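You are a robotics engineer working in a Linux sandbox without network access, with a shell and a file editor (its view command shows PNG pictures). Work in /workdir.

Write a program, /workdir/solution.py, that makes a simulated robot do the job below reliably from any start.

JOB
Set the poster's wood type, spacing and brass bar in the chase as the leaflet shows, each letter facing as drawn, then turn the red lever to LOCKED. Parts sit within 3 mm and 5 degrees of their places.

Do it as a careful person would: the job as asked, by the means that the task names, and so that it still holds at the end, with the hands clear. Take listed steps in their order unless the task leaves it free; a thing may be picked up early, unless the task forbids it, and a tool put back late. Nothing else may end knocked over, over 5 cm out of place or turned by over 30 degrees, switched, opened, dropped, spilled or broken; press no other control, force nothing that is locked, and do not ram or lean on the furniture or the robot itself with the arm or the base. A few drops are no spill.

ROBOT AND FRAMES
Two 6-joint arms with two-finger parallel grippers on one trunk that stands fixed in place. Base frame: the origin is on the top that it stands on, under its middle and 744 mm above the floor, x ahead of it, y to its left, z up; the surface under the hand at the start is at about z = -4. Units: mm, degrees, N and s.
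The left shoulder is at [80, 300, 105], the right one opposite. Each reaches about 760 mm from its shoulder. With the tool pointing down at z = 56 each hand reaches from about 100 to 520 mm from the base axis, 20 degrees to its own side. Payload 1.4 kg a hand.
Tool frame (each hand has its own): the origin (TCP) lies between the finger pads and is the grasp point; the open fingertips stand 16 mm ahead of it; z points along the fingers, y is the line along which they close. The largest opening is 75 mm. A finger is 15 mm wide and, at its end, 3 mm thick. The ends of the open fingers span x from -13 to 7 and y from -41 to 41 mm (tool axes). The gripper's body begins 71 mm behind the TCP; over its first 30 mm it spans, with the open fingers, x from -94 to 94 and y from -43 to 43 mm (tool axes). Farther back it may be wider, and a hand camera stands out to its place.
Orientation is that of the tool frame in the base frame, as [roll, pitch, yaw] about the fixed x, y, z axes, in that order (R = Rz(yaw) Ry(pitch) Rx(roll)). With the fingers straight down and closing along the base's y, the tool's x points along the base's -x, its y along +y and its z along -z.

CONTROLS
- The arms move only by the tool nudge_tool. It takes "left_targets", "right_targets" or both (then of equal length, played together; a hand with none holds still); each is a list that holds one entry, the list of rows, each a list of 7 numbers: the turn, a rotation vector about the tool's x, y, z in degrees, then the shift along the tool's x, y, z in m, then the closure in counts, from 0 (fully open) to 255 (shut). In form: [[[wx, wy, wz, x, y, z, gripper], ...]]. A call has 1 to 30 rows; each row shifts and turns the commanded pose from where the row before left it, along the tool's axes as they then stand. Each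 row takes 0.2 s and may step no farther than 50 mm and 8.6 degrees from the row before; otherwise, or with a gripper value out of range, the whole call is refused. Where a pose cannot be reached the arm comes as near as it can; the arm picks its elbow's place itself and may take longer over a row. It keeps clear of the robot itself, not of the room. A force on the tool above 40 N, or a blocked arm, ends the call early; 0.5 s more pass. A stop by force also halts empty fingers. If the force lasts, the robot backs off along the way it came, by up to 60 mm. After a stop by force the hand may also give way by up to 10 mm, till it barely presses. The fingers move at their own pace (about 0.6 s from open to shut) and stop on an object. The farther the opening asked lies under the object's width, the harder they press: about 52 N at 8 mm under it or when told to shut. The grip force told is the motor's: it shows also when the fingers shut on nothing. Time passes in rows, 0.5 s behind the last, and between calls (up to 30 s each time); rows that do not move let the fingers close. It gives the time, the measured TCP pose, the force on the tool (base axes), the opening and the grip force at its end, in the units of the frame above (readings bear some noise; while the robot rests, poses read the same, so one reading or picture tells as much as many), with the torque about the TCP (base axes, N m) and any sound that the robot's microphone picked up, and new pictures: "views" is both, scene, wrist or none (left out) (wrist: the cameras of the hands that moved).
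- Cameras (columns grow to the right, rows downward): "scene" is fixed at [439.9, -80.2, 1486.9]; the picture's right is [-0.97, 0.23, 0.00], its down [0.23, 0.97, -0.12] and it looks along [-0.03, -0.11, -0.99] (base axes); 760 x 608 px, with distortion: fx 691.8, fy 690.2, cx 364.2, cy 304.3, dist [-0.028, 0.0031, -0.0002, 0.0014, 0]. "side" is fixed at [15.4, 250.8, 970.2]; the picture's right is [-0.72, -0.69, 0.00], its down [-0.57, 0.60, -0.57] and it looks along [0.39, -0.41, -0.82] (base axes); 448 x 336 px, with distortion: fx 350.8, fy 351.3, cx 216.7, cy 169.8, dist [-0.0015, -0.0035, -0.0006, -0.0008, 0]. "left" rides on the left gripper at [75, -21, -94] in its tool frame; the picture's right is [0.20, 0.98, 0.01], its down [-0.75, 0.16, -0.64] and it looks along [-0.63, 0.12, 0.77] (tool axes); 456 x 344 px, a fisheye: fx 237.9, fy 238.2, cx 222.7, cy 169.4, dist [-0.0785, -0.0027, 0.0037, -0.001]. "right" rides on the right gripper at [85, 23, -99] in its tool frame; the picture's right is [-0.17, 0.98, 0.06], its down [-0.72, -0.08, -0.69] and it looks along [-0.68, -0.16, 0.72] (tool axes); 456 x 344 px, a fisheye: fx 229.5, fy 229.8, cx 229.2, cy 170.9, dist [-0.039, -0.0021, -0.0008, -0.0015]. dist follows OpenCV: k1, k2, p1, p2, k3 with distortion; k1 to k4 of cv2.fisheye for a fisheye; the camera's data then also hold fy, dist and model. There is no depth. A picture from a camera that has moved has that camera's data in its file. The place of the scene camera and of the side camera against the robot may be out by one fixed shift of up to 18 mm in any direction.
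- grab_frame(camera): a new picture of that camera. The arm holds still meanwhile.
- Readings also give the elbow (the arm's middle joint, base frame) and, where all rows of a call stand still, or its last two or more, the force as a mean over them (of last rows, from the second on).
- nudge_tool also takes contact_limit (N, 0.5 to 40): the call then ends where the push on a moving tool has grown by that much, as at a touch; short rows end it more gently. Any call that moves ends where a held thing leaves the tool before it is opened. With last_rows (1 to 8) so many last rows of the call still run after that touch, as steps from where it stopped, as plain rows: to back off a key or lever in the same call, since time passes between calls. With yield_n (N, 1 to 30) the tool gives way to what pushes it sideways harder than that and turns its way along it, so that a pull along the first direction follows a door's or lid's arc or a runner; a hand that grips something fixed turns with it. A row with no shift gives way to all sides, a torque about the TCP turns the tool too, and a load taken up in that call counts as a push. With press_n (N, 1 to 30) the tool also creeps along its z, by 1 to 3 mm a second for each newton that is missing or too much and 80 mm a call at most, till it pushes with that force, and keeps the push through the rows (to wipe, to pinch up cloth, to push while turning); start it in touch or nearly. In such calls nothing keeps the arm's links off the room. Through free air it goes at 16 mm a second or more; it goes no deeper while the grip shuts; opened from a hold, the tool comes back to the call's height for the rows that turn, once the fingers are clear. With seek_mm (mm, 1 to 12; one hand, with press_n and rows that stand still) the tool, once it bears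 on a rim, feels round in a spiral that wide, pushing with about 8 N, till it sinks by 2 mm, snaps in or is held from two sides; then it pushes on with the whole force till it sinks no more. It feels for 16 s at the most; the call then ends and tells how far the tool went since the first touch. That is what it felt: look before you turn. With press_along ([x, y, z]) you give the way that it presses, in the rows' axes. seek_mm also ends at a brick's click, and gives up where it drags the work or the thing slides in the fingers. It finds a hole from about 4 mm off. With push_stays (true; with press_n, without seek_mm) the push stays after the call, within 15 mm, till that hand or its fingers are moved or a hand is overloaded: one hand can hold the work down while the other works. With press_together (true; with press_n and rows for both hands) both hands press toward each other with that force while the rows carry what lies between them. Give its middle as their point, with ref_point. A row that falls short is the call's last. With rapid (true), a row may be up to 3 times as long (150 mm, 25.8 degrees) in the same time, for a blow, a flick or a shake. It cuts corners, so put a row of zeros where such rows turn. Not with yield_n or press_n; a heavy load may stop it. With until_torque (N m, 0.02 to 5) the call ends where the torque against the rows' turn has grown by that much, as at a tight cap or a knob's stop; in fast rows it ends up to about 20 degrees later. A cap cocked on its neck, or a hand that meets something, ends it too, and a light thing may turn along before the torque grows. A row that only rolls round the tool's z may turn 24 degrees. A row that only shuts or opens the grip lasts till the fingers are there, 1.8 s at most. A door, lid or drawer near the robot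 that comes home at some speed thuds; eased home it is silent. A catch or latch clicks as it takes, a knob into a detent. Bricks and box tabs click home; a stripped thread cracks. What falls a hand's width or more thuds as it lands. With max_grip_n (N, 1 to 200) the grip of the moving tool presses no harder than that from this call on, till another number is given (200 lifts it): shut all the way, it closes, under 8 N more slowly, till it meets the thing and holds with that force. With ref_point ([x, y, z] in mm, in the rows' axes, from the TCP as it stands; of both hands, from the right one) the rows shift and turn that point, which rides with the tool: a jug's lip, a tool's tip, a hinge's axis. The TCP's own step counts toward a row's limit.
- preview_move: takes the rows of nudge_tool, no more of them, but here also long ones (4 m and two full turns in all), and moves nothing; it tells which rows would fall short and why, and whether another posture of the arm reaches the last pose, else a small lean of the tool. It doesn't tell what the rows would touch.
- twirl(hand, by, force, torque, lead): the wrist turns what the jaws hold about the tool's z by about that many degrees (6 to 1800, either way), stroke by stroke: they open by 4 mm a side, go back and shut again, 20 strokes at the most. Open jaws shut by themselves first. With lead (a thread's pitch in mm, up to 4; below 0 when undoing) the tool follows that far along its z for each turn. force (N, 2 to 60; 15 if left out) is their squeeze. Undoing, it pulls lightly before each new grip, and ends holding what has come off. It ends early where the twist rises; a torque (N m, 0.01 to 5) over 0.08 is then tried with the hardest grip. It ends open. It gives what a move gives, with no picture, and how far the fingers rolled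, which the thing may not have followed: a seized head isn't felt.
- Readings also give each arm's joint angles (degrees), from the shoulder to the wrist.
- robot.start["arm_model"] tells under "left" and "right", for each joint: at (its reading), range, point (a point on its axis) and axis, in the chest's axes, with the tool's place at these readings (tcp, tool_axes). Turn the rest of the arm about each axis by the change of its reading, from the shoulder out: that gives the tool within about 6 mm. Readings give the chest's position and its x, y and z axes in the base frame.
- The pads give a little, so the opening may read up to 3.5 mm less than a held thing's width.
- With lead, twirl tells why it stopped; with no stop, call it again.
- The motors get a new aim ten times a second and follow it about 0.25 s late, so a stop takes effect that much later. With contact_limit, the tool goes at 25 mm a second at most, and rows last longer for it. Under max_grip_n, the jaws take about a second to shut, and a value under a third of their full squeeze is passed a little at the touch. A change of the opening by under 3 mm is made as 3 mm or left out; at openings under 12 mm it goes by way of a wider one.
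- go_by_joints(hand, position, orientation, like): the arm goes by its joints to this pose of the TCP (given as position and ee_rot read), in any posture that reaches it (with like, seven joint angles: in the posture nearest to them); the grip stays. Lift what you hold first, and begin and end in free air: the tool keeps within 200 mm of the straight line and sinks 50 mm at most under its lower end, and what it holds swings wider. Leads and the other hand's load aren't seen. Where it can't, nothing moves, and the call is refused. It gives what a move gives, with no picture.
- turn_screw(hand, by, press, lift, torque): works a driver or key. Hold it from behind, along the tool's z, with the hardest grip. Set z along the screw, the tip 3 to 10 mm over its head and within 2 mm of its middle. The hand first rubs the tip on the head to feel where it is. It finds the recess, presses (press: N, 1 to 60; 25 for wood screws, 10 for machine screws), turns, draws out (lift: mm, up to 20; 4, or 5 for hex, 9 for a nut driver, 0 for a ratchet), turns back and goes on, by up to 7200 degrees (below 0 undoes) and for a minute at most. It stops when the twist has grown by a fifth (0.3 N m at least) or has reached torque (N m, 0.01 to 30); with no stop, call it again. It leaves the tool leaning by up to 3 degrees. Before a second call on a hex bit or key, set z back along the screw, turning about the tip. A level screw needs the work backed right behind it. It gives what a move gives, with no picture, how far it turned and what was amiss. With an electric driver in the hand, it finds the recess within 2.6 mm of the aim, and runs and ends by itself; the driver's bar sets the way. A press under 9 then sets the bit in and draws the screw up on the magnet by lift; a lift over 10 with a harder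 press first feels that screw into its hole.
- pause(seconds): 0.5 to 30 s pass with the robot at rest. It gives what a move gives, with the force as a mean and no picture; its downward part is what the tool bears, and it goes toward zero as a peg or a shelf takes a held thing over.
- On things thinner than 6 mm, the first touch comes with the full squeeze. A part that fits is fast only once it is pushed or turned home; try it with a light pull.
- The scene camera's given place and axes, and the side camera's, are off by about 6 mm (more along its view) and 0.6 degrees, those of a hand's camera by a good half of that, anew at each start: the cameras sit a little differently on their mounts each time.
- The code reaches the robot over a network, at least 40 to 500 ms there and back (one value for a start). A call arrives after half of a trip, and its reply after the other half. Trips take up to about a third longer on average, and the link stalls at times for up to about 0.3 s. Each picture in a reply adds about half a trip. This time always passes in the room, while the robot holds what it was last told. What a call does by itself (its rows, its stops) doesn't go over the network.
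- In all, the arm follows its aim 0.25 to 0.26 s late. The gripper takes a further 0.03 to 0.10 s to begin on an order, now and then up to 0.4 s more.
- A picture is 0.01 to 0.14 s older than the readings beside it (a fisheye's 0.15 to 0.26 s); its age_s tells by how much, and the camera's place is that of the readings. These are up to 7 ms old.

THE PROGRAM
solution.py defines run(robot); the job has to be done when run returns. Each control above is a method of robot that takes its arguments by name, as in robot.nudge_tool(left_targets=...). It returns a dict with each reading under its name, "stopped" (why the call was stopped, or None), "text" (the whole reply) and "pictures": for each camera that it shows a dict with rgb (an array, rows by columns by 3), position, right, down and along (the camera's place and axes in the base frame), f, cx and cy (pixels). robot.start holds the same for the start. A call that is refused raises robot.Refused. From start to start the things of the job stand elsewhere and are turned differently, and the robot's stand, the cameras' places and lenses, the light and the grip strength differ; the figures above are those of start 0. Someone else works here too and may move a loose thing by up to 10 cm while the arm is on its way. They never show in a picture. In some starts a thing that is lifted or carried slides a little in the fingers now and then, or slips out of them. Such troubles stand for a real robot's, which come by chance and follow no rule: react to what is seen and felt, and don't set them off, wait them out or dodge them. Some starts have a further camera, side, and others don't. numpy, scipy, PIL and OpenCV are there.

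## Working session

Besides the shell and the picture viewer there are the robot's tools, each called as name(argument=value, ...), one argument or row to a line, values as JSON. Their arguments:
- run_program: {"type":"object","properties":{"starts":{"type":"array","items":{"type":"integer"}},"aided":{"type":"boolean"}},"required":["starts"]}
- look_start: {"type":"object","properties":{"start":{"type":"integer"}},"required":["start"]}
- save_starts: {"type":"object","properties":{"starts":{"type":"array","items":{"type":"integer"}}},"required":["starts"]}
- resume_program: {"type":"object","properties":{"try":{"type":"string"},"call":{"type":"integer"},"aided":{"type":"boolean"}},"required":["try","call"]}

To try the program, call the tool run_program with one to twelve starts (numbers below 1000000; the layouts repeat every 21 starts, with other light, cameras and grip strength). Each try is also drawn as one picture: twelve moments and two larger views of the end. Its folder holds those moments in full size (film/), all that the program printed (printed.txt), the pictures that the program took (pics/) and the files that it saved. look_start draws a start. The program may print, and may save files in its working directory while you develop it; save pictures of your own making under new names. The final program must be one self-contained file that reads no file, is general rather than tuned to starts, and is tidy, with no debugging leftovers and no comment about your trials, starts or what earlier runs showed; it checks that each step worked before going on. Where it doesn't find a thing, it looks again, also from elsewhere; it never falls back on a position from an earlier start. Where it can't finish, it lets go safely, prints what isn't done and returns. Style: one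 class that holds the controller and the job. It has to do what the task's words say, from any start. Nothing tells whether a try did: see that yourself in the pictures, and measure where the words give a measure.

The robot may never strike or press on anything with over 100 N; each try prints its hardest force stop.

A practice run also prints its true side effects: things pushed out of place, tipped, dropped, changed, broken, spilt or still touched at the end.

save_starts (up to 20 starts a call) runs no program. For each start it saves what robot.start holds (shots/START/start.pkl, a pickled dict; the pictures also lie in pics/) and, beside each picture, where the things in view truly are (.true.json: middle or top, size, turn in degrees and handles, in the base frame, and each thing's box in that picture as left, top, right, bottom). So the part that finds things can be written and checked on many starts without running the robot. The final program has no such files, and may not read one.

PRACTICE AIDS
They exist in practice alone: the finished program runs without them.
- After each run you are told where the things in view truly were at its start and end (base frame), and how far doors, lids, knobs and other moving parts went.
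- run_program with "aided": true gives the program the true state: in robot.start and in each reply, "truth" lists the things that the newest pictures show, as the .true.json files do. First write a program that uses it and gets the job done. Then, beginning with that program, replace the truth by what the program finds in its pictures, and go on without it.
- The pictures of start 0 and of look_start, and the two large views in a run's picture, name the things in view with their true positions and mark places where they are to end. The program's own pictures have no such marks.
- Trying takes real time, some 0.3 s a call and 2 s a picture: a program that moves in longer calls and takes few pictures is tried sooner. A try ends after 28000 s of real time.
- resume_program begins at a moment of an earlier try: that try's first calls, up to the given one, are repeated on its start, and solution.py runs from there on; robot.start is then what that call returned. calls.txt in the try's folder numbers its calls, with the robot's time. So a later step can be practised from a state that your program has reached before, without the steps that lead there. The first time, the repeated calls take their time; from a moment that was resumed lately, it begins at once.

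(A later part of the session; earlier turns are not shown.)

```bash
cd /workdir && cat src/p6_job.py
```

```text
    def stance(self, spot, yaws, opening, margin=8, past=0):
        """An arm and a tool pose with the fingertips at a spot, or so far past it that the camera has it in plain
        view. The arm at work and its present turn come first, unless it would have to stretch."""
        options = []
        for arm, yaw, tilt in itertools.product(self.arms, yaws, TILTS):
            tool = shift(*spot) @ turn(z=yaw) @ shift(past) @ upright(tilt)
            swing = abs(wrap(yaw - yaw_of(self.tool(arm))))
            options.append((abs(tilt) / 10 + 2 * arm.parked + swing / 2 + self.stretch(arm, tool), arm, tool))
        for _, arm, tool in sorted(options, key=lambda option: option[0]):
            if self.reaches(arm, tool, opening, margin):
                arm.opening = opening
                return arm, tool
        raise RuntimeError('a place is out of reach')

    def stretch(self, arm, pose):
        return max(norm(self.from_foot(arm, pose[:3, 3])[:2]) - 410, 0) / 25

    def look_at(self, spot, yaws=()):
        """Takes a close picture of a spot, with the hand turned one of these ways if there is room for that."""
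        for turns, past in itertools.product((yaws, range(0, 360, 45)), (45, 10)):
            try:
                arm, tool = self.stance(at_height(spot[:2], 15), np.radians(turns), WIDEST, 15, past)
            except RuntimeError:
                continue
            self.travel(arm, shift(z=HOVER) @ tool)
            return arm, self.look(arm)
        raise RuntimeError('a place cannot be looked at')

    def inspect(self, arm, view, part):
        """Finds what a loose part is and how it lies against the hand, and what lies round it. Away from the
        chase, a small offset is taken for the arm's error."""
        sighted = norm(part.pose[:2, 3]) < 180 * self.scale and self.sight_chase(arm, view)
        others, family = self.low_things(part), next(family for family in FAMILIES if part.kind in family)
        own = screened(view, others, self.box(part))
        fits = [self.refit(view, part)] + identify(own, apply(part.pose, (0, 0, -self.box(part)[1][2])), 20, family)
        fits = [fit for fit in filter(None, fits)
                if fit.misfit < 0.35 and fit.hue_misfit < 1 and clearance(fit.pose[:3, 3], others) > 3]
        fit = max(fits, key=lambda fit: fit.gain, default=None)
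        if fit is None:
            self.shun(part)
            self.take_in(view)
            raise RuntimeError(f'the {part.kind} is not where it was')
        error = (part.pose - fit.pose)[:3, 3]
        fix = shift(z=error[2]) if sighted or norm(error[:2]) > 15 else shift(*error)
        part.kind, part.pose, part.sure = fit.kind, self.grounded(fix @ fit.pose, part), True
        arm.fix, view.pose = fix @ arm.fix, fix @ view.pose
        self.take_in(view, part)

    def search(self, kind):
        """Looks for a missing part, step by step: from above, at parts it may be taken for, over the whole table."""
        for swing in (120, 90, 140):
            yield self.survey(swing)
        kinds = [part.kind for part in self.parts()]
        spare = {kind for kind in kinds if kinds.count(kind) > sum(slot.kind == kind for slot in self.slots)}
        doubtful = [part for part in self.loose if (part.kind in spare or not part.sure)
                    and any({part.kind, kind} <= set(family) for family in FAMILIES)]
        for part in sorted(doubtful, key=lambda part: (part.kind not in spare, kind not in part.rivals)):
            with contextlib.suppress(RuntimeError):
                self.inspect(*self.look_at(part.pose[:3, 3]), part)
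            yield
        for spot in sorted(self.table_spots(130), key=norm):
            with contextlib.suppress(RuntimeError):
                self.take_in(self.look_at(spot)[1])
            yield

    def find(self, kind):
        for _ in itertools.chain([None], self.search(kind)):
            if self.stock(kind):
                return sorted(self.stock(kind), key=lambda part: (len(part.failed), norm(part.pose[:2, 3])))
        self.shunned = []
        raise RuntimeError(f'the {kind} is nowhere to be seen')

    # ------------------------------------------------------------ planning

    def lay_out(self):
        """The forme's slots. A line is built up from one wall, so that its wider end piece comes last."""
        far = INNER[0]
        for kinds in FORME:
            side = 1 if SIZE[kinds[0]][0] > SIZE[kinds[-1]][0] else -1
            edge, line = INNER[1], []
            for kind in kinds[::-side]:
                half = HALF[kind]
                pose = rescaled(shift(far - half[1], side * (edge - half[0]), half[2]) @ turn(z=-90 * DEG), self.scale)
                line.append(Record(kind=kind, pose=pose, side=side, before=line[-1] if line else None,
                                   last=len(line) == len(kinds) - 1, part=None, home=False))
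                edge -= 2 * half[0]
            far -= SIZE[kinds[0]][1]
            self.lines.append(line)
            self.slots += line

    def way_in(self, slot):
        """A part's poses on its way in: come down beside its place, moved up to its neighbour, and laid down.
        It is laid short of its slot, which leaves room for the far finger."""
        away = shift(y=-slot.side)[:3, 3]
        rest = shift(-4.2 if slot.kind == 'bar' else -SHORT * self.scale) @ slot.pose
        if SIZE[slot.kind][0] < 20:
            rest = shift(*11 * away) @ rest
            return shift(z=4) @ rest, shift(z=4) @ rest, rest
        if slot.kind in STRIPS:
            touch = shift(z=11 * self.scale) @ rest @ turn(y=-slot.side * 7 * DEG)
            return shift(-2.5, 9 * away[1], 5) @ touch, touch, rest
        touch = shift(z=WALL_TOP * self.scale + 2 if slot.last else 3) @ rest
        gap = (slot.before.part.pose - slot.before.pose)[:3, 3] @ away if slot.before else 0
        return shift(*(max(gap, 0) + 5) * away) @ touch, touch, rest

    def grips(self, part, skews=(0,)):
        """Ways to hold a part, the plain ones first. The seat is the part's pose in the tool's frame."""
        half, found = self.box(part)[1], []
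        tips = (10.5, 13.5) if part.kind in GLYPH else (5.5, 8.5)
        offsets = (0, 14, -14, 22, -22, 35, -35) if part.kind in STRIPS else (0, 3, -3, 6, -6, 10, -10)
        widest = 30 if part.kind in ROLLED else WIDEST - 8
        for side, skew, tilt, offset, tip in itertools.product(range(4), skews, TILTS, offsets, tips):
            width, length = 2 * half[1 - side % 2], half[side % 2]
            span = (width + 20 * abs(np.sin(skew * DEG))) / np.cos(skew * DEG)
            if span < widest and abs(offset) + max(width / 2 * abs(np.tan(skew * DEG)), 5) < length:
                tool = (turn(z=side * 90 * DEG) @ shift(offset, 0, tip * self.scale - half[2]) @ turn(z=skew * DEG)
                        @ upright(tilt))
                cost = abs(tilt / 10) ** 1.5 + 3 * abs(offset) / length + (tip - tips[0]) / 1.5 + abs(skew) / 3
                found.append(Record(seat=inv(tool), side=side, skew=skew, tilt=tilt, width=width, span=span, cost=cost))
        return sorted(found, key=lambda grip: grip.cost)

    @staticmethod
    def leeway(grip, pose, things):
        """How far each finger can stand off a part that lies among things; 0 if there is no room."""
        tool = pose @ inv(grip.seat)
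        return next((gap for gap in (8, 5, 3) if all(finger_clearance(tool, grip.span + k * gap, things) > gap / 3
                                                     for k in (2, 1))), 0)

    def ways_to_take(self, part, skews):
        """The arms and grips that can take a part from where it lies, best first."""
        things = [box for box in self.low_things(part) if box_distance(part.pose[:3, 3], box) < 160]
        grips, beyond = [], set()
        for grip in self.grips(part, skews):
            gap = self.leeway(grip, part.pose, things)
            grip.cost += (8 - gap) ** 2 / 6 + 2 * part.failed.count(grip.side)
            grip.opening = min(grip.span + 2 * gap, WIDEST)
            grips += [grip] * (gap > 0)
        for arm, grip in sorted(itertools.product(self.arms, grips), key=lambda way: way[1].cost + way[0].parked / 2):
            alike = (arm.hand, grip.side, grip.skew, grip.tilt, round(grip.seat[0, 3] / 14))
            if alike not in beyond and self.reaches(arm, part.pose @ inv(grip.seat), grip.opening):
                yield arm, grip
            else:
                beyond.add(alike)

    def admits(self, slot, arm, seat, gap=2):
        """Whether a part that is held so can be brought to its slot."""
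        if abs(seat[1, 1]) < 0.9:
            return False
        tools = [pose @ inv(seat) for pose in self.way_in(slot)]
        things = self.walls() + self.lever_boxes()
        if slot.before:
            things.append((slot.before.pose, HALF[slot.before.kind] * self.scale + (0, 30, 0)))
        opening = SIZE[slot.kind][1] * self.scale + 6
        return (all(finger_clearance(tool, opening, things) > gap for tool in tools)
                and all(self.reaches(arm, shift(z=tools[2][2, 3] - tool[2, 3]) @ tool, opening) for tool in tools[::2]))

    @staticmethod
    def seats(kind, seat):
        """The seat, and for a part that looks the same when turned round, that one too."""
        return [seat, seat @ turn(z=np.pi)][:1 + (kind in EITHER_WAY)]

    def table_spots(self, step):
        grid = np.stack(np.meshgrid(np.arange(-400, 400, step), np.arange(-700, 700, step)), -1).reshape(-1, 2)
        return grid[self.on_table(grid) > 50]

    def unhandiness(self, part, arms, spots):
        """How ill spots suit a part that these arms are to take: too near, far or far back, or cramped."""
        room = np.min([box_distance(spots, box) for box in self.low_things(part) + self.tall_things()], 0)
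        far = np.max([np.abs(norm(self.from_foot(arm, spots)[:, :2], axis=1) - 320) for arm in arms], 0)
        ahead = self.from_foot(arms[0], spots)[:, 0]
        return np.maximum(far, 80) + norm(spots, axis=1) / 5 - 2 * np.minimum(room, 70) - 2 * np.minimum(ahead, 60)

    def free_places(self, part, arms):
        """Poses on the bare table for a part, the handiest for these arms first."""
        half, things = self.box(part)[1], self.low_things(part) + self.tall_things()
        things.append((np.eye(4), at_height(INNER * self.scale, 20)))
        spots = at_height(self.places, half[2] - BED * self.scale)
        room = np.min([box_distance(spots, box) for box in things], 0)
        spots = spots[(room > half[1] + 18) & (self.from_foot(arms[0], spots)[:, 0] > BODY_ZONE + 10)]
        for spot in spots[np.argsort(self.unhandiness(part, arms, spots))[:25]]:
            for yaw in np.arange(12) * 30 * DEG:
                pose = shift(*spot) @ turn(z=yaw)
                outline = dense(box_corners((pose, half))[:4], 8)
                if clearance(outline, things) > 16 and self.on_table(outline).min() > 25:
                    yield pose

    def righting(self, part, arm, seat):
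        """A pose on the bare table from which a fallen letter tips onto its foot, or None. For that the hand has to
        take it leaning far over its face, which the camera must see, and to lay it down leaning the other way."""
        if seat[2, 0] > -0.5 or apply(inv(seat), arm.mount[:3, 3])[0] < 50:
            return None
        half, tipped = self.box(part)[1], turn(y=-RIGHTING)
        tipped = shift(z=np.abs(tipped[2, :3]) @ half - half[2]) @ tipped
        poses = (pose @ tipped for pose in self.free_places(part, [arm]))
        return next((pose for pose in poses if self.reaches(arm, pose @ inv(seat), WIDEST)), None)

    def plan(self, part, slot=None):
        """An arm and a grip to take a part with, and where to lay it if that grip can't bring it to the slot, or
        can't stand it up."""
        def serves(arm, seat):
            return self.righting(part, arm, seat) is not None if fallen else self.admits(slot, arm, seat)

        fallen = part.kind in FALLEN
        takes, sets = {}, {}
        for arm, grip in self.ways_to_take(part, (0,)):
            if takes and grip.cost > min(best.cost for _, best in takes.values()) + (9 if fallen else 4.5):
                break
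            takes.setdefault((arm.hand, grip.side), (arm, grip))
            if (slot or fallen) and any(serves(arm, seat) for seat in self.seats(part.kind, grip.seat)):
                return arm, grip, None
        takes = list(takes.values())
        for grip, arm in itertools.product(self.grips(part) if (slot or fallen) and takes else [], self.arms):
            if sets and grip.cost > min(best.cost for _, best in sets.values()) + 2:
                break
            if (arm.hand, grip.side) not in sets and serves(arm, grip.seat):
                sets[arm.hand, grip.side] = arm, grip
        pairs = itertools.product(takes, sets.values()) if slot or fallen else zip(takes, takes)
        for (arm, grip), (setter, hold) in sorted(pairs, key=lambda pair: pair[0][1].cost + pair[1][1].cost)[:12]:
            for pose in self.free_places(part, (arm, setter)):
                visits = [(arm, inv(grip.seat))] + [(setter, turn(z=a) @ inv(hold.seat)) for a in (-0.15, 0.15)]
                if all(self.reaches(visitor, pose @ tool, WIDEST, 4 if fallen else 12) for visitor, tool in visits):
                    return arm, grip, pose
        return None

    def plan_drag(self, part):
        """An arm, a grip that need not be square, and the step by which it slides a part to a handier place."""
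        half, things = self.box(part)[1], self.low_things(part)
        steps = at_height(list(itertools.product(range(-60, 61, 15), repeat=2)), 0)
        steps = steps[norm(steps, axis=1) > 20]
        outline = dense(box_corners((part.pose, half * (1, 1, 0.5)))[:4], 8)
        for arm, grip in itertools.islice(self.ways_to_take(part, (0, 12, -12, 24, -24, 36, -36)), 4):
            for step in steps[np.argsort(self.unhandiness(part, [arm], part.pose[:3, 3] + steps))]:
                way, tool = np.linspace(0, step, 6)[1:], part.pose @ inv(grip.seat)
                if (clearance(outline + way[:, None], things) > min(clearance(outline, things) - 1, 8)
                        and all(finger_clearance(shift(*to) @ tool, grip.span + 10, things) > 2 for to in way)
                        and self.on_table(outline + step).min() > 10
                        and self.reaches(arm, shift(*step) @ tool, grip.opening)):
                    return arm, grip, step
        return None

    def plan_shove(self, part):
        """An arm, the pose of its shut fingers beside a part, and the step by which they shove it to a handier place."""
        (pose, half), things, options = self.box(part), self.low_things(part) + self.cards, []
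        outline = dense(box_corners((pose, half * (1, 1, 0.5)))[:4], 8)
        draws = self.random.uniform((-0.5, 45, -np.pi, -0.65, -0.65), (0.5, 85, np.pi, 0.65, 0.65), (3000, 5))
        for side, (askew, length, yaw, *slant) in enumerate(draws):
< truncated lines 247-427 >
...()

    def squeeze_in(self, arm, slot, entry, touch, rest):
        """Slides a line's last piece off the top of the wall into the gap, with a wiggle if it hangs."""
        hold = inv(arm.load.seat)
        for push, wiggle in ((3, (0,)), (4, (2, -2, 0)), (5, (-3, 3, 0))):
            self.line(arm, entry @ hold, pace=3, force=(0, 0, 0))
            for angle in wiggle:
                self.line(arm, touch @ turn(z=angle * DEG) @ hold, pace=2, force=(0, push * slot.side, 0))
            self.line(arm, shift(z=-5) @ rest @ hold, pace=2, force=(0, 2.5 * slot.side, 0))
            if self.height(arm) < 4.5:
                return
            self.line(arm, shift(z=4) @ touch @ hold, force=(0, 0, 0))

    def insert(self, arm, slot):
        """Lays the held part in the chase, up against its neighbour."""
        part, (entry, touch, rest) = arm.load, self.way_in(slot)
        part.seat = max(self.seats(part.kind, part.seat), key=lambda seat: sum(
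            self.admits(slot, arm, seat, gap) for gap in (-1, 1.5)))
        self.travel(arm, self.plain_ground(arm, shift(z=HOVER + rest[2, 3] - entry[2, 3]) @ entry @ inv(part.seat)))
        view, seat = self.look(arm), part.seat
        self.sight_chase(arm, view)
        self.sight_load(arm, view)
        if part.seat is not seat and not self.admits(slot, arm, part.seat, -1):
            raise RuntimeError(f'the {part.kind} has slid too far in the fingers')
        hold, sideways = inv(part.seat), slot.side * (entry[1, 3] != touch[1, 3])
        self.settle(arm, shift(z=34 + rest[2, 3] - entry[2, 3]) @ entry @ hold, within=2)
        self.settle(arm, entry @ hold, within=1.2 if slot.last else 1.5)
        if slot.last and slot.before:
            self.squeeze_in(arm, slot, shift(z=-6) @ entry, shift(z=-6) @ touch, rest)
        else:
            if part.kind in STRIPS:
                self.line(arm, shift(z=-5) @ entry @ hold, pace=3, force=(0, 0, 0))
            if sideways:
                self.line(arm, touch @ hold, pace=2, force=(0, 3 * sideways, 0))
            self.line(arm, shift(z=-5) @ rest @ hold, pace=2, force=(0, 1.5 * sideways, 0))
        if self.height(arm) > (4.5 if slot.last else 7):
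            raise RuntimeError(f'the {part.kind} does not go down')
        self.let_go(arm, rest, 4)
        slot.part = self.loose.pop()
        if sideways and slot.before:
            slot.before.part.pose[1, 3] = slot.before.pose[1, 3]
        if slot.last and part.kind not in GLYPH:
            above = self.tool(arm)
            for side in (-slot.side, slot.side)[:2 - bool(slot.before)]:
                self.sweep(slot, side)
            self.travel(arm, above)
        arm.opening = WIDEST
        self.check(arm, self.look(arm), [slot])

    def sight_slots(self, arm, view, slots):
        """Sees where the parts of these slots lie; gives the first slot whose part seems to be missing."""
        sighted, view.doubt = self.sight_chase(arm, view), 0.5
        for slot in slots:
            fit = self.refit(view, slot.part)
            if fit and fit.shown > 0.5 and fit.misfit < 0.3:
                slot.part.pose = self.grounded(fit.pose, slot.part)
            elif sighted and fit and fit.shown > 0.6 and fit.misfit > 0.6:
                return slot
        return None

    def check(self, arm, view, slots):
        """Makes sure of the parts in these slots. From one that is missing on, they have to be set anew."""
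        missing = self.sight_slots(arm, view, slots)
        for yaws in ((0, 30, 60), (-45, -75, 180)):
            missing = missing and self.sight_slots(*self.look_at(missing.part.pose[:3, 3], yaws), [missing])
        if missing:
            slots = list(itertools.dropwhile(lambda slot: slot is not missing, slots))
            self.loose += [slot.part for slot in slots[1:]]
            for slot in slots:
                slot.part, slot.home = None, False
            self.take_in(view)
            raise RuntimeError(f'the {missing.kind} is not in its place')

    def carry(self, parts, slot=None):
        """Carries one of these parts to the slot or to a handier place; tells whether any could be taken."""
        for part in parts:
            plan = len(part.failed) < 3 and self.plan(part, slot)
            if plan:
                arm, grip, place = plan
                self.pick(arm, part, grip)
                if part.kind in ROLLED and self.tumble(arm):
                    return True
                self.rise(arm)
                if place is not None:
                    self.put_down(arm, place)
                elif part.kind in FALLEN:
                    self.stand_up(arm, grip)
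                else:
                    self.insert(arm, slot)
                return True
        return False

    def make_room(self, part):
        """Carries a part's nearest neighbour away; tells whether there was one to take."""
        middle = part.pose[:3, 3]
        near = [other for other in self.loose if other is not part and box_distance(middle, self.box(other)) < 90]
        if near:
            self.places = self.places[norm(self.places - middle[:2], axis=1) > 160]
        return self.carry(sorted(near, key=lambda other: box_distance(middle, self.box(other))))

    def slide(self, part):
        """Drags or shoves a part, or makes room first if that would not help; tells whether there was a way."""
        means, middle = [(self.plan_drag, self.drag), (self.plan_shove, self.shove)], part.pose[:3, 3]
        cramped = any(norm(self.from_foot(arm, middle)[:2]) < BODY_ZONE for arm in self.arms)
        for planner, action in means[::-1] if (cramped + len(part.failed) // 2) % 2 else means:
            plan = planner(part)
            if plan:
                arm, hold, step = plan
                now, then = self.unhandiness(part, [arm], np.array([middle, middle + step]))
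                if then < now - 15 or not self.make_room(part):
                    action(part, arm, hold, step)
                return True
        return False

    def move(self, parts, slot=None):
        """Brings one of these parts to the slot, or else a step nearer to it."""
        part = parts[0]
        if self.carry(parts, slot) or any(map(self.slide, parts)) or part.sure and self.make_room(part):
            return
        part.failed.append(None)
        if len(part.failed) > 2:
            self.shun(part)
        else:
            self.inspect(*self.look_at(part.pose[:3, 3]), part)
        raise RuntimeError(f'the {part.kind} cannot be taken')

    def poise(self, arm, tool):
        """Brings the shut fingertips down to a pose in or by the chase, from just over the type."""
        up = shift(z=22 * self.scale + 9 - apply(tool, finger_points(0))[..., 2].min())
        way = between(self.tool(arm), up @ tool)
        if norm(way[:3]) > 90 or norm(way[3:]) > 25 * DEG:
            self.travel(arm, shift(z=HOVER) @ tool)
        self.settle(arm, up @ tool, within=3.5)
        self.settle(arm, tool, within=3)
        return up

    def sweep(self, slot, side):
        """Runs the fingertips in over a side wall, just above a low part: an end that lies on the wall slides off."""
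        part, step = slot.part, shift(y=-side * 42)
        spot = np.array([part.pose[0, 3], side * (INNER[1] * self.scale + 26), 2 * self.box(part)[1][2] + 5])
        if clearance(spot, [self.box(other) for other in self.loose]) < 10:
            return
        arm, tool = self.stance(spot, (np.pi / 2, -np.pi / 2), 0)
        self.poise(arm, tool)
        self.line(arm, step @ tool, pace=4, force=(0, 0, 0))
        if norm(apply(self.tool(arm), PAD) - apply(step @ tool, PAD)) > 10:
            self.loose.append(part)
            slot.part = None
            raise RuntimeError(f'the {part.kind} is caught on the wall')
        self.rise(arm)

    def push(self, slot, across):
        """Pushes a part toward the far wall with the shut fingertips, which feel where it comes to rest."""
        part, half, edge = slot.part, self.box(slot.part)[1], INNER[1] * self.scale - 13
        spot = np.array([part.pose[0, 3] - half[1] - 10, np.clip(part.pose[1, 3] + across, -edge, edge), 6])
        if clearance(np.linspace(spot, spot + (20, 0, 0), 5), self.lever_boxes()[1:]) < 12:
            spot[2] = CAM_TOP * self.scale + 3.5
        arm, tool = self.stance(spot, (np.pi / 2, -np.pi / 2), 0)
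        up = self.poise(arm, tool)
        length = slot.pose[0, 3] - half[1] - 2 - spot[0]
        self.line(arm, shift(length) @ tool, pace=4, force=(4, 0, 0))
        gone = (apply(self.tool(arm), PAD) - apply(tool, PAD))[0]
        if gone < length + 6:
            part.pose[0, 3] = slot.pose[0, 3] + min(gone - length, 0)
            gone -= 6
            self.line(arm, shift(gone) @ tool, pace=3)
        self.line(arm, shift(gone) @ up @ tool)

    def push_home(self, line):
        for slot in line:
            for across in () if slot.home else (35, -35) if slot.kind in STRIPS else (0,):
                self.push(slot, across * self.scale)
        self.check(*self.look_at(line[0].pose[:3, 3] * (1, 0, 0), (0, 30, -30, 180)), line)
        for slot in line:
            if not self.lies_square(slot):
                self.sight_slots(*self.look_at(slot.pose[:3, 3], self.random.uniform(0, 360, 2)), [slot])
            slot.home = self.lies_square(slot)

    @staticmethod
    def lies_square(slot):
        miss = between(slot.pose, slot.part.pose)
        return abs(miss[1]) < 3.5 and abs(wrap(miss[5], np.pi)) < 5 * DEG

    def sight_lever(self):
        arm, view = self.look_at(apply(self.lever_pose(self.lever), (20 * self.scale, 0, 0)))
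        self.sight_chase(arm, view, 3)
        angles = np.arange(90, 275) * DEG
        spokes = np.linspace(16, 32, 9)[:, None, None] * np.c_[np.cos(angles), np.sin(angles)]
        rgb = sample(view.image, pixels(view, at_height(PIVOT + spokes, LEVER_TOP - 4) * self.scale))
        red = ((rgb[..., 0] - rgb[..., 1]) / (rgb.sum(2) + 0.1)).mean(0)
        if red.max() < 0.08:
            raise RuntimeError('the lever is not in sight')
        self.lever = np.average(angles, weights=np.maximum(red - red.max() / 2, 0))

    def turn_lever(self):
        """Grips the lever and turns it toward LOCKED, harder where it resists, as far as its stop."""
        self.sight_lever()
        angles, best = np.arange(self.lever, LOCKED + 20 * DEG, 10 * DEG), (1, None, None)
        for tilt, arm, side in itertools.product(TILTS, self.arms, (np.pi, 0)):
            hold = shift(26 * self.scale, 0, 10.5 * self.scale) @ turn(z=side) @ upright(tilt)
            span = len(list(itertools.takewhile(lambda a: self.reaches(arm, self.lever_pose(a) @ hold, 22), angles)))
            best = max(best, (span, arm, hold), key=lambda option: option[0])
        span, arm, hold = best
        if arm is None:
            raise RuntimeError('the lever is out of reach')
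        tool = self.lever_pose(self.lever) @ hold
        arm.opening = 22
        self.travel(arm, shift(z=HOVER) @ tool)
        self.settle(arm, shift(z=15) @ tool, within=2.5)
        self.settle(arm, tool)
        self.grip(arm, 0)
        effort = 0
        while effort <= (3 if self.lever > LOCKED - 8 * DEG else 12) and self.lever < angles[span - 1] - 5 * DEG:
            before, goal = self.lever, min(self.lever + 15 * DEG, angles[span - 1])
            self.line(arm, self.lever_pose(goal) @ hold, force=effort * self.lever_pose(before)[:3, 1],
                      torque=(0, 0, 25 * effort))
            pad = apply(self.tool(arm) @ inv(hold), (26 * self.scale, 0, 14 * self.scale))[:2] - PIVOT * self.scale
            self.lever = np.arctan2(pad[1], pad[0]) % (2 * np.pi)
            say('LEVER', self.lever / DEG, yaw_of(self.tool(arm) @ inv(hold)) % (2 * np.pi) / DEG, norm(pad), effort)
            effort += 3 * (self.lever - before < 3 * DEG)
        self.relax(arm)
        self.grip(arm, 22)
        self.rise(arm)
        self.sight_lever()
        self.locked = self.lever > LOCKED - (6 if effort > 3 else 2) * DEG

    # ----------------------------------------------------------------- job

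    def recover(self):
        """Gets the hands empty and up after a step that went wrong."""
        for arm in self.arms:
            if arm.parked:
                continue
            self.relax(arm)
            lost = arm.load and arm.width < arm.load.width - 6
            if lost:
                self.dropped.add(arm.load.kind)
                arm.load = None
            if not arm.load and arm.opening == 0 and arm.width > 3:
                self.grip(arm, min(arm.width + 10, WIDEST))
            self.rise(arm)
            if arm.load:
                hold = inv(arm.load.seat)
                place = next((pose for pose in self.free_places(arm.load, [arm]) if self.reaches(arm, pose @ hold, WIDEST)), None)
                if place is None:
                    raise RuntimeError(f'there is no place to lay the {arm.load.kind}')
                self.put_down(arm, place)
            if lost:
                self.survey()

    def next_step(self):
        strays = [part for part in self.loose
                  if part.kind in RIGHTED or (np.abs(part.pose[:2, 3]) < INNER * self.scale).all()]
        if strays:
            return self.move(strays)
        for line in self.lines:
            for slot in line:
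                if not slot.part:
                    return self.move(self.find(slot.kind), slot)
            if not all(slot.home for slot in line):
                return self.push_home(line)
        return self.turn_lever()

    def progress(self):
        return sum(bool(slot.part) + slot.home for slot in self.slots)

    def work(self):
        best, tries, trouble = 0, 0, None
        while not self.locked:
            try:
                if trouble:
                    self.recover()
                trouble = None
                self.next_step()
            except (RuntimeError, self.robot.Refused) as error:
                trouble = error
                say('TROUBLE', error)
            best, tries = (self.progress(), 0) if self.progress() > best else (best, tries + 1)
            if tries > 19:
                raise RuntimeError(trouble or 'a step does not succeed')

    def run(self):
        try:
            self.find_workplace()
            self.lay_out()
            self.survey()
            self.work()
        except (RuntimeError, self.robot.Refused) as error:
            undone = ', '.join(slot.kind for slot in self.slots if not slot.home) if self.slots else 'all parts'
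            print(f'Stopped: {error}. Not set: {undone or "none"}. The lever is not locked.')
        with contextlib.suppress(RuntimeError, self.robot.Refused):
            self.recover()
        for arm in self.arms:
            with contextlib.suppress(RuntimeError, self.robot.Refused):
                if arm.load:
                    self.touch_down(arm)
                    self.let_go(arm, arm.load.pose, 7)
                self.park(arm)
```

```bash
cd /workdir && sed -n 245,430p src/p6_job.py
```

```text
        draws = self.random.uniform((-0.5, 45, -np.pi, -0.65, -0.65), (0.5, 85, np.pi, 0.65, 0.65), (3000, 5))
        for side, (askew, length, yaw, *slant) in enumerate(draws):
            track = pose @ turn(z=side * 90 * DEG + askew)
            tool = turn(*slant) @ turn(z=yaw) @ upright(0)
            x, y, z = apply(tool, finger_points(0)).reshape(-1, 3).T
            low, lead = z < z.min() + 7, x[z < z.min() + 2 * half[2] - 4].max()
            face = min(np.roll(half[:2], side) / (np.cos(askew), abs(np.sin(askew))))
            tool = track @ shift(-face - lead - 10, -y[low].mean(), 4 - half[2] - z.min()) @ tool
            options.append((30 * (norm(slant) + abs(askew)) + 3 * (lead - x[low].max()), tool, length * track[:3, 0]))
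        ends = pose[:3, 3] + 0.85 * np.array([step for _, _, step in options])
        options = [(cost + ill, arm, tool, step) for arm in self.arms
                   for ill, (cost, tool, step) in zip(self.unhandiness(part, [arm], ends), options)]
        for _, arm, tool, step in sorted(options, key=lambda option: option[0])[:3000]:
            way = np.linspace(0, step, 9)[1:]
            if (clearance(outline + way[:, None], things) > min(clearance(outline, things) - 1, 6)
                    and finger_clearance(tool, 0, things + [(pose, half)]) > 4 and self.on_table(outline + step).min() > 20
                    and all(finger_clearance(shift(*to) @ tool, 0, things) > 3 for to in way)
                    and all(self.reaches(arm, stop, 0, 10) for stop in (tool, shift(*step) @ tool))):
                return arm, inv(pose) @ tool, step
        return None

    # ------------------------------------------------------------ handling

    def rise(self, arm, height=HOVER):
        """Lifts the hand until the fingers and their load are at a height: straight up, where it can."""
        for _ in range(3):
            lowest = self.room(arm, arm.q, [])[1]
            if lowest < height - 7:
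                tool = shift(z=height - lowest) @ self.tool(arm)
                out = arm.base[:3, :2] @ self.from_foot(arm, tool[:3, 3])[:2]
                ends = (shift(*aside * out / norm(out)) @ tool for aside in (0, -10, 10, -25, 25))
                self.line(arm, next((end for end in ends if self.solve(arm, shift(z=8) @ end, arm.q, 0) is not None), tool))

    def touch_down(self, arm):
        """Lowers the hand until it or its load bears on something."""
        goal = self.tool(arm)
        for _ in range(30):
            goal[2, 3] = self.tool(arm)[2, 3] - 8
            self.line(arm, goal, pace=2, force=(0, 0, 0))
            if self.tool(arm)[2, 3] - goal[2, 3] > 6:
                break
        self.relax(arm)

    def approach(self, arm, part, hold, opening):
        """Brings the hand over a part and makes sure that it lies as planned; hold is the tool's pose against it."""
        kind, planned, arm.opening = part.kind, part.pose, opening
        self.travel(arm, shift(z=HOVER) @ planned @ hold)
        self.inspect(arm, self.look(arm), part)
        part.pose = min(self.seats(part.kind, part.pose), key=lambda pose: norm(between(planned, pose)[3:]))
        moved = between(planned, part.pose)
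        if part.kind != kind or norm(moved[:3]) > 10 or norm(moved[3:]) > 12 * DEG:
            raise RuntimeError(f'the {kind} does not lie as it seemed to')
        return part.pose @ hold

    def shove(self, part, arm, hold, step):
        part.failed.append(None)
        tool = self.approach(arm, part, hold, 0)
        if finger_clearance(tool, 0, self.low_things()) < 2:
            raise RuntimeError(f'there is no room beside the {part.kind}')
        self.settle(arm, shift(z=24) @ tool, within=2)
        self.settle(arm, tool, within=2)
        self.forget(part)
        self.line(arm, shift(*step) @ tool, pace=5, force=(0, 0, 0))
        self.line(arm, shift(*0.85 * step) @ tool)
        self.rise(arm, HOVER + 8)
        self.take_in(self.look(arm))

    def drag(self, part, arm, grip, step):
        place = shift(*step) @ part.pose
        self.pick(arm, part, grip)
        self.line(arm, shift(z=1.5) @ place @ inv(part.seat), pace=5, force=(0, 0, 0))
        self.let_go(arm, place, 6)

    def pick(self, arm, part, grip):
        part.failed.append(grip.side)
        kind, tool = part.kind, self.approach(arm, part, inv(grip.seat), grip.opening)
        gap = self.leeway(grip, part.pose, self.low_things(part))
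        if not gap:
            raise RuntimeError(f'there is no room beside the {kind}')
        arm.opening = min(grip.opening, grip.span + 2 * gap)
        self.settle(arm, shift(z=18) @ tool, within=gap / 3)
        if kind in ROLLED:
            self.touch_down(arm)
            felt = apply(self.tool(arm), finger_points(arm.width))[..., 2].min()
            arm.fix = shift(z=box_corners(self.box(part))[:, 2].min() - felt) @ arm.fix
        self.settle(arm, tool)
        self.grip(arm, 0)
        misses = np.abs(arm.width + 0.65 - 2 * self.box(part)[1])
        if kind == 'wide' and not grip.skew and misses[grip.side % 2] < 1.5:
            part.pose = part.pose @ turn(z=90 * DEG)
            raise RuntimeError('the wide block lies the other way round')
        if kind in OTHER_SIDE and not grip.skew and misses[2] < 1.1:
            self.roll_over(part)
            raise RuntimeError(f'the {kind} lies on another side')
        if not grip.width - 3.5 < arm.width < grip.span + 2:
            raise RuntimeError(f'the fingers did not close on the {kind}')
        moved = between(inv(grip.seat), inv(part.pose) @ self.tool(arm)) * (1, 0, 1, 0, 1, 0)
        part.seat, part.width, part.failed = inv(twist(moved)) @ grip.seat, grip.width, []
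        arm.load = part
        self.forget(part)

    def plain_ground(self, arm, tool):
        """A pose near this one from which the hand's camera sees the load against bare ground."""
        outline = dense(box_corners((tool @ arm.load.seat, self.box(arm.load)[1] + 5)), 3)
        way = outline - (tool @ arm.mount)[:3, 3]
        ground = np.vstack([outline + way * (z - outline[:, 2:]) / np.minimum(way[:, 2:], -1) for z in (0, 15)])
        steps = at_height(list(itertools.product(range(-135, 46, 15), range(-90, 91, 15))), 0)
        things = self.low_things() + self.cards
        clutter = (np.min([box_distance(ground + steps[:, None], box) for box in things], 0) < 4).mean(1)
        for step in steps[np.argsort(norm(steps, axis=1) + 900 * clutter)]:
            if self.reaches(arm, shift(*step[:2], -HOVER) @ tool, arm.load.width, 12):
                return shift(*step) @ tool
        return tool

    def sight_load(self, arm, view):
        """Finds whether the part has clearly slid in the fingers, and how far. The bar mirrors the fingers too much
        for that, and is left to touch."""
        part, tool = arm.load, self.tool(arm)
        if part.kind in ('bar', *ROLLED):
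            return
        sigma = np.r_[np.abs(part.seat[:3, :3].T) @ (5, 0.5, 0.5), np.abs(part.seat[:3, :3].T) @ (0.003, 0.06, 0.003)]
        fit = fit_part(view, part.kind, tool @ part.seat, sigma, (3, 3, 2, 1.5, 1, 0.7, 0.7, 0.7))
        sigma = np.repeat((0.3, 0.005), 3) * (3 if part.kind in SPACERS else 1)
        unmoved = fit_part(view, part.kind, tool @ part.seat, sigma, (1, 0.7, 0.7))
        if fit and unmoved and fit.misfit < min(0.2, 0.65 * unmoved.misfit):
            slid = between(inv(part.seat), inv(fit.pose) @ tool) * (1, 0, 1, 0, 1, 0)
            if norm(slid[:3]) > 3.5 or norm(slid[3:]) > 6 * DEG:
                part.seat = inv(twist(slid)) @ part.seat

    def let_go(self, arm, rest, gap):
        """Opens the fingers from a part that is down, and lifts the hand."""
        part = arm.load
        self.relax(arm)
        part.pose = rest
        part.pose, arm.load = self.grounded(self.tool(arm) @ part.seat, part), None
        self.loose.append(part)
        self.grip(arm, min(arm.width + 1 + 2 * gap, WIDEST))
        self.rise(arm, HOVER + 8)

    def put_down(self, arm, rest):
        part = arm.load
        self.travel(arm, shift(z=HOVER) @ rest @ inv(part.seat))
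        self.sight_load(arm, self.look(arm))
        try:
            self.settle(arm, shift(z=8) @ rest @ inv(part.seat), within=3)
        except RuntimeError:
            self.places = self.places[norm(self.places - rest[:2, 3], axis=1) > 70]
            raise
        self.line(arm, shift(z=-7) @ rest @ inv(part.seat), pace=2, force=(0, 0, 0))
        self.let_go(arm, rest, 7)

    def stand_up(self, arm, grip):
        part, place = arm.load, self.righting(arm.load, arm, grip.seat)
        if place is None:
            raise RuntimeError(f'there is no place to stand the {part.kind} up')
        self.put_down(arm, place)
        part.kind = FALLEN[part.kind]
        part.pose[2, 3] = (HALF[part.kind][2] - BED) * self.scale
        self.inspect(*self.look_at(part.pose[:3, 3]), part)

    def tumble(self, arm):
        """Rolls the plain part that the fingers have closed on over by one side: a fingertip presses on its top, by
        the edge, and draws it over. Tells whether there was room for that."""
        part, tool = arm.load, self.tool(arm)
        things, corners = self.low_things(part), box_corners(self.box(part))
        ways = [way for way in (tool[:3, 1], -tool[:3, 1]) if clearance(dense(corners[4:], 12) + 20 * way, things) > 2
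                and all(finger_clearance(shift(*y * way) @ tool, part.width + 10, things) > 2 for y in (-9, 3, 15))]
        if not ways:
            return False
        self.let_go(arm, part.pose, 5)
        up = corners[:, 2].max() - apply(tool, finger_points(arm.width))[..., 2].min()
        start = shift(*-((arm.width - part.width) / 2 + 3.5) * ways[0][:2], up) @ tool
        self.settle(arm, shift(z=5) @ start, within=0.9)
        for drawn in (0, 23):
            self.line(arm, shift(*drawn * ways[0][:2], -6) @ start, pace=2, force=(0, 0, 0))
        self.relax(arm)
        self.rise(arm)
        part.pose = shift(*15 * ways[0][:2]) @ part.pose
        return True

    def height(self, arm):
        """How far the highest corner of the load's foot is over the bed."""
        return box_corners((self.tool(arm) @ arm.load.seat, self.box(arm.load)[1]))[:4, 2].max()

    def squeeze_in(self, arm, slot, entry, touch, rest):
        """Slides a line's last piece off the top of the wall into the gap, with a wiggle if it hangs."""
```

```bash
cd /workdir && sed -n 1,300p src/p5_class.py
```

```text
class Typesetter:
    """Drives both arms and does the job. Poses are in the chase's frame: origin in the middle of its bed, x to
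    its far wall, z up. A step that goes wrong raises RuntimeError and is tried again from what is then seen."""

    def __init__(self, robot):
        self.robot = robot
        self.reading = robot.start
        self.scale = 1.0
        self.scene = None
        self.table = np.zeros((0, 2), np.float32)
        self.cards = []
        self.loose = []
        self.shunned = []
        self.dropped = set()
        self.places = np.zeros((0, 2))
        self.lines = []
        self.slots = []
        self.lever = OPEN
        self.locked = False
        self.random = np.random.default_rng(0)
        self.arms = [self.new_arm(hand) for hand in ('left', 'right')]

    # ---------------------------------------------------------------- arms

    def new_arm(self, hand):
        picture = self.reading['pictures'][hand]
        camera = axes_frame([picture[k] for k in ('right', 'down', 'along')], picture['position'])
        arm = Record(hand=hand, chain=make_chain(self.reading, hand), opening=WIDEST, load=None, parked=False,
                     errors=np.zeros(15), base=np.eye(4), fix=np.eye(4), sense=0.0, q=None, sightings=[], mounts=[])
        self.read(arm)
        self.forget_aim(arm)
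        arm.given_mount = arm.mount = inv(arm.aim) @ camera
        return arm

    def read(self, arm):
        R = Rotation.from_euler('xyz', self.reading[arm.hand + '_ee_rot'], degrees=True).as_matrix()
        joints = np.radians(self.reading[arm.hand + '_joint angles'])[JOINTS]
        q = inverse(arm.chain, frame(R, self.reading[arm.hand + '_position']), joints)
        q = joints if q is None else q
        if arm.q is not None:
            arm.sense = np.clip(arm.sense + (q[0] - arm.q[0]) / PLAY, -1, 1)
        arm.q, arm.width = q, self.reading[arm.hand + '_gripper_width']

    @staticmethod
    def forget_aim(arm):
        arm.aim, arm.goal = forward(arm.chain, arm.q), arm.q
        arm.lead = arm.strain = np.zeros(6)

    @staticmethod
    def corrections(arm, errors, sense):
        """Where the arm truly stands, and what to add to its joint readings."""
        foot = shift(*arm.chain.point[0])
        return arm.base @ foot @ twist(errors[:6]) @ inv(foot), np.r_[sense * (errors[6] - PLAY), errors[7:12]]

    def posture(self, arm, q):
        """The true pose of the tool and the joints' places at these readings."""
        stand, offsets = self.corrections(arm, arm.errors, arm.sense)
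        tool, joints, _ = links(arm.chain, q + offsets)
        return arm.fix @ stand @ tool, apply(arm.fix @ stand, joints)

    def tool(self, arm):
        return self.posture(arm, arm.q)[0]

    def solve(self, arm, tool, seed=None, margin=4 * DEG):
        """The readings at which the tool truly has that pose, or None."""
        stand, offsets = self.corrections(arm, arm.errors, arm.sense)
        q = inverse(arm.chain, inv(arm.fix @ stand) @ tool, seed)
        if q is None:
            return None
        q, (low, high) = q - offsets, arm.chain.range.T
        return q if (q > low + margin).all() and (q < high - margin).all() else None

    @staticmethod
    def rows(arm, poses, opening):
        closure = int(np.clip(round(255 * (1 - opening / WIDEST)), 0, 255))
        steps = [between(a, b) for a, b in zip([arm.aim] + poses, poses)]
        return {arm.hand + '_targets': [[(step[3:] / DEG).tolist() + (step[:3] / 1000).tolist() + [closure]
                                         for step in steps]]}

    def send(self, arm, poses, views='none'):
        for k in range(0, len(poses), 30):
            self.reading = self.robot.nudge_tool(**self.rows(arm, poses[k:k + 30], arm.opening), views=views)
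            arm.aim = poses[k:k + 30][-1]
            self.read(arm)
            if self.reading['stopped'] or 'out of reach' in self.reading['text']:
                self.forget_aim(arm)
                if self.reading['stopped'] or norm((poses[-1] - arm.aim)[:3, 3]) > 14:
                    raise RuntimeError(self.reading['stopped'] or f'the {arm.hand} arm fell short')
                return

    def straining(self, arm, q, point, force, torque=(0, 0, 0)):
        """How far the soft joints must be strained for a point of the tool to push with that force."""
        tool, points, axes = links(arm.chain, q)
        R = arm.base[:3, :3].T
        return (np.cross(axes, apply(tool, point) - points) @ R @ force + axes @ R @ torque) / STIFFNESS

    def follow(self, arm, path, touching=False):
        """Sends the arm through joint positions, aiming ahead by what friction and the load take. In free air,
        part of the miss is put down to a drift of the robot's commanded pose."""
        poses = []
        for q in path:
            arm.lead, arm.goal = np.clip(arm.lead + 10 * (q - arm.goal), -SLACK, SLACK), q
            if arm.load and arm.load.kind in BRASS:
                q = q + self.straining(arm, q, arm.load.seat[:3, 3], (0, 0, BAR_WEIGHT * self.scale ** 3))
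            last, pose = (poses or [arm.aim])[-1], forward(arm.chain, in_range(arm.chain, q + arm.lead))
            step = between(last, pose)
            n = int(max(norm(step[:3]) / 45, norm(step[3:]) / (8.3 * DEG))) + 1
            poses += [last @ twist(step * k / n) for k in range(1, n)] + [pose]
        self.send(arm, poses)
        if not touching:
            miss = between(forward(arm.chain, in_range(arm.chain, arm.goal)), forward(arm.chain, arm.q))
            if norm(miss[:3]) > 30 or norm(miss[3:]) > 7 * DEG:
                raise RuntimeError(f'the {arm.hand} arm is held up')
            arm.aim, arm.goal = arm.aim @ twist(miss / max(3.5, 0.7 * norm(miss[:3]))), arm.q

    def grip(self, arm, opening):
        arm.opening = opening
        self.send(arm, [arm.aim] * 3)

    def relax(self, arm):
        """Takes the push off whatever the hand bears on."""
        arm.goal, arm.lead, arm.strain = arm.q, np.zeros(6), np.zeros(6)
        self.follow(arm, [arm.q], touching=True)

    def line(self, arm, tool, pace=8, force=None, torque=(0, 0, 0)):
        """Moves the tool straight to a pose, by pace mm a row. With a force, it is to push that hard there."""
        path = [arm.goal - arm.strain]
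        start = self.posture(arm, path[0])[0]
        way = between(start, tool)
        n = int(max(norm(way[:3]), 120 * norm(way[3:])) / pace) + 1
        for k in range(1, n + 1):
            path.append(self.solve(arm, start @ twist(way * k / n), path[-1], margin=-8 * DEG))
            if path[-1] is None:
                raise RuntimeError(f'a pose is out of the {arm.hand} arm\'s reach')
        strain = np.zeros(6) if force is None else self.straining(arm, path[-1], PAD, force, torque)
        strains, arm.strain = np.linspace(arm.strain, strain, len(path)), strain
        self.follow(arm, (path + strains)[1:], touching=force is not None)

    def settle(self, arm, tool, within=1.5):
        """Moves the tool to a pose in free air, and again if it has come to rest too far off."""
        for leniency in (1, 1.15, 1.3, 1.6, 1 + 4 / within):
            self.line(arm, tool)
            miss = between(tool @ shift(*PAD), self.tool(arm) @ shift(*PAD))
            if max(norm(miss[:3] * (1, 1, 0.7)), norm(miss[3:]) / (0.7 * DEG)) < within * leniency:
                return
        raise RuntimeError(f'something is in the {arm.hand} hand\'s way')

    # ----------------------------------------------------------- clearance

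    def box(self, part):
        return part.pose, HALF[part.kind] * self.scale

    def parts(self, but=None):
        return [part for part in self.loose + [slot.part for slot in self.slots] if part and part is not but]

    def walls(self):
        boxes = []
        for side, normal in enumerate(NORMALS):
            away, length = np.roll(INNER, side)
            middle = (normal * (away + WALL / 2) + (0, 0, WALL_TOP / 2 - 1)) * self.scale
            half = np.array([WALL / 2, length + WALL, WALL_TOP / 2 + 1]) * self.scale
            boxes.append((shift(*middle) @ turn(z=side * 90 * DEG), half))
        return boxes

    def lever_pose(self, angle):
        return shift(*PIVOT * self.scale) @ turn(z=angle)

    def lever_boxes(self):
        boxes = [(shift(21.2, 0, LEVER_TOP / 2), (14.3, LEVER_WIDTH / 2, LEVER_TOP / 2))]
        boxes += [(shift(-1.8, 3.2, CAM_TOP / 2) @ turn(z=k * 30 * DEG), (12.8, 3.4, CAM_TOP / 2)) for k in range(6)]
        return [(self.lever_pose(self.lever) @ rescaled(pose, self.scale), np.multiply(half, self.scale))
                for pose, half in boxes]

    def stands(self):
        """The robot's own fixed pieces: the low ones and the tall ones."""
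        feet = [apply(self.corrections(arm, arm.errors, 0)[0], arm.chain.point[0])[:2] for arm in self.arms]
        heading = turn(z=wrap(np.arctan2(*(feet[0] - feet[1])[::-1]) - np.pi / 2, np.pi))
        *feet, middle = [shift(*foot, -BED * self.scale) @ heading for foot in feet + [np.mean(feet, 0)]]
        middle = middle @ shift(-self.arms[0].chain.point[0, 0])
        low = [(foot @ shift(z=3), np.array([37, 101, 3])) for foot in feet]
        tall = [(middle @ turn(y=-MAST_LEAN) @ shift(z=450), np.array([24, 24, 450]))]
        for spoke in (turn(z=k * 45 * DEG) for k in range(4)):
            low.append((middle @ spoke @ shift(z=10), np.array([53, 22, 10])))
            tall += [(pose @ spoke @ shift(z=55), np.array([36, 15, 55])) for pose in feet + [middle]]
        return low, tall

    def low_things(self, but=None):
        return self.walls() + self.lever_boxes() + self.stands()[0] + [self.box(part) for part in self.parts(but)]

    def tall_things(self):
        return self.stands()[1] + [(pose @ shift(70), half + (70, 0, 0)) for pose, half in self.cards]

    def room(self, arm, q, things, opening=WIDEST):
        """How far the arm with its load stays from tall things and from itself, and how low it comes."""
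        tool, joints = self.posture(arm, q)
        camera, wrist = arm.mount[:3, 3], np.array(WRIST) + (0, 0, 30)
        hand = [(finger_points(opening)[:, 1::2].reshape(-1, 3), 0), (np.linspace(camera, wrist, 6), 8), ([camera], 18),
                (list(itertools.product((-78, -44, -10), (-29, 0, 29), (-86,))), 17), ([wrist + (0, 0, 20)], 35)]
        if arm.load:
            hand.append((dense(box_corners((arm.load.seat, HALF[arm.load.kind] * self.scale)), 5), 0))
        balls = [(apply(tool, points), radius) for points, radius in hand]
        in_hand = sum(len(points) for points, _ in balls)
        balls += [(np.linspace(joints[2], joints[3], 6), 40), (joints[4:], 40)]
        points = np.vstack([points for points, _ in balls])
        radii = np.concatenate([[radius] * len(points) for points, radius in balls])
        upper_arm, heights = np.linspace(joints[1], joints[2], 12), points[:, 2] - radii
        gaps = [box_distance(points, box) - radii for box in things]
        gaps += [norm(points[:in_hand, None] - upper_arm, axis=-1).min(1) - radii[:in_hand] - 38, heights[radii > 0] - 12]
        return min(gap.min() for gap in gaps), heights.min()

    @staticmethod
    def from_foot(arm, points):
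        return apply(inv(arm.base), points) - arm.chain.point[0]

    def reaches(self, arm, tool, opening, margin=4):
        """Whether the tool can come down to that pose from above. Near its own body the robot has the last word."""
        ahead, aside, _ = self.from_foot(arm, tool[:3, 3])
        if np.hypot(ahead, aside) > 650:
            return False
        stops, things = [None], self.tall_things()
        for pose in (shift(z=HOVER) @ tool, tool):
            stops.append(self.solve(arm, pose, stops[-1]))
            if stops[-1] is None or stops[-1][2] < STRETCHED or self.room(arm, stops[-1], things, opening)[0] < margin:
                return False
        if ahead > BODY_ZONE:
            return True
        self.make_way(arm)
        stops += [self.solve(arm, shift(-4, y, -4) @ tool, stops[-1], margin=0) for y in (-4, 4)]
        return all(q is not None for q in stops[1:]) and bool(self.route(arm, stops[1], opening, 20, stops[2:]))

    def arc(self, arm, stops):
        """A path through joint positions on which the tool rides a little higher than at the stops."""
        path = []
        for a, b in zip(stops, stops[1:]):
            start, end = (forward(arm.chain, q)[:3, 3] for q in (a, b))
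            n = int(max(norm(b - a) / (7 * DEG), norm(end - start) / 30)) + 1
            for t in np.arange(1, n) / n:
                q = a + (b - a) * t
                tool, points, axes = links(arm.chain, q)
                rise = np.cross(axes, tool[:3, 3] - points)[:, 2] * (0, 1, 1, 0, 0, 0)
                height = start[2] + (end[2] - start[2]) * t + min(12, 6 * n * min(t, 1 - t))
                path.append(q + rise * max(height - tool[2, 3], 0) / (rise @ rise))
            path.append(b)
        return path

    def clear_paths(self, arm, goal, opening, margin):
        """Paths to the goal that touch nothing: direct, or by way of folded postures."""
        things = self.tall_things()
        ends = np.min([self.room(arm, q, things, opening) for q in (arm.q, goal)], 0)
        need = np.minimum(ends - (1, 3), (margin, HOVER - 8))
        swing = np.array([1, 0, 0, 0, 0, 1])
        here, there = FOLDED + swing * arm.q, FOLDED + swing * goal
        detours = ([here + (there - here) * t + self.random.uniform(-1, 1, 6) * (0.5, 0.3, 0.3, 0.15, 0.3, 1)
                    for t in np.sort(self.random.uniform(size=1 + k % 2))] for k in range(80))
        for vias in itertools.chain([[], [there], [here], [here, there]], detours):
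            path = self.arc(arm, [arm.q, *(in_range(arm.chain, via, 0.1) for via in vias), goal])
            if all((self.room(arm, q, things, opening) >= need).all() for q in path[::-1]):
                yield path

    def route(self, arm, goal, opening, margin, beyond=()):
        """A clear path that the robot accepts too, along with what is to come beyond it; or None. The robot
        judges by the fingers as they stand, so near its body they are set first."""
        near = self.from_foot(arm, self.posture(arm, goal)[0][:3, 3])[0] < BODY_ZONE
        for path in itertools.islice(self.clear_paths(arm, goal, opening, margin), 8):
            if near and not arm.load and abs(arm.width - opening) > 5:
                self.grip(arm, opening)
            rows = path[::-(len(path) // 25 + 1)][::-1]
            poses = [forward(arm.chain, q) for q in rows + list(beyond)]
            short = re.search(r'fall short\D*(\d+)', self.robot.preview_move(**self.rows(arm, poses, opening))['text'])
            if not short:
                return path
            if int(short.group(1)) >= len(rows):
                break
        return None

    def go(self, arm, goal, margin=20):
        path = self.route(arm, goal, max(arm.opening, arm.load.width if arm.load else 0), margin)
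        if not path:
            raise RuntimeError(f'no clear way for the {arm.hand} arm')
        arm.strain = np.zeros(6)
        self.follow(arm, path)

    def make_way(self, arm):
        for other in self.arms:
            if other is not arm and not other.parked:
                self.rise(other)
                self.park(other)

    def travel(self, arm, tool, margin=20):
        """Takes the tool over the table to a pose, with the other arm out of the way."""
        self.make_way(arm)
        self.rise(arm)
        arm.fix, arm.parked = np.eye(4), False
        goal = self.solve(arm, tool, margin=DEG)
        if goal is None:
            raise RuntimeError(f'a pose is out of the {arm.hand} arm\'s reach')
        self.go(arm, goal, margin)

    def park(self, arm, swing=120):
        """Swings the folded arm outward, off the table."""
```

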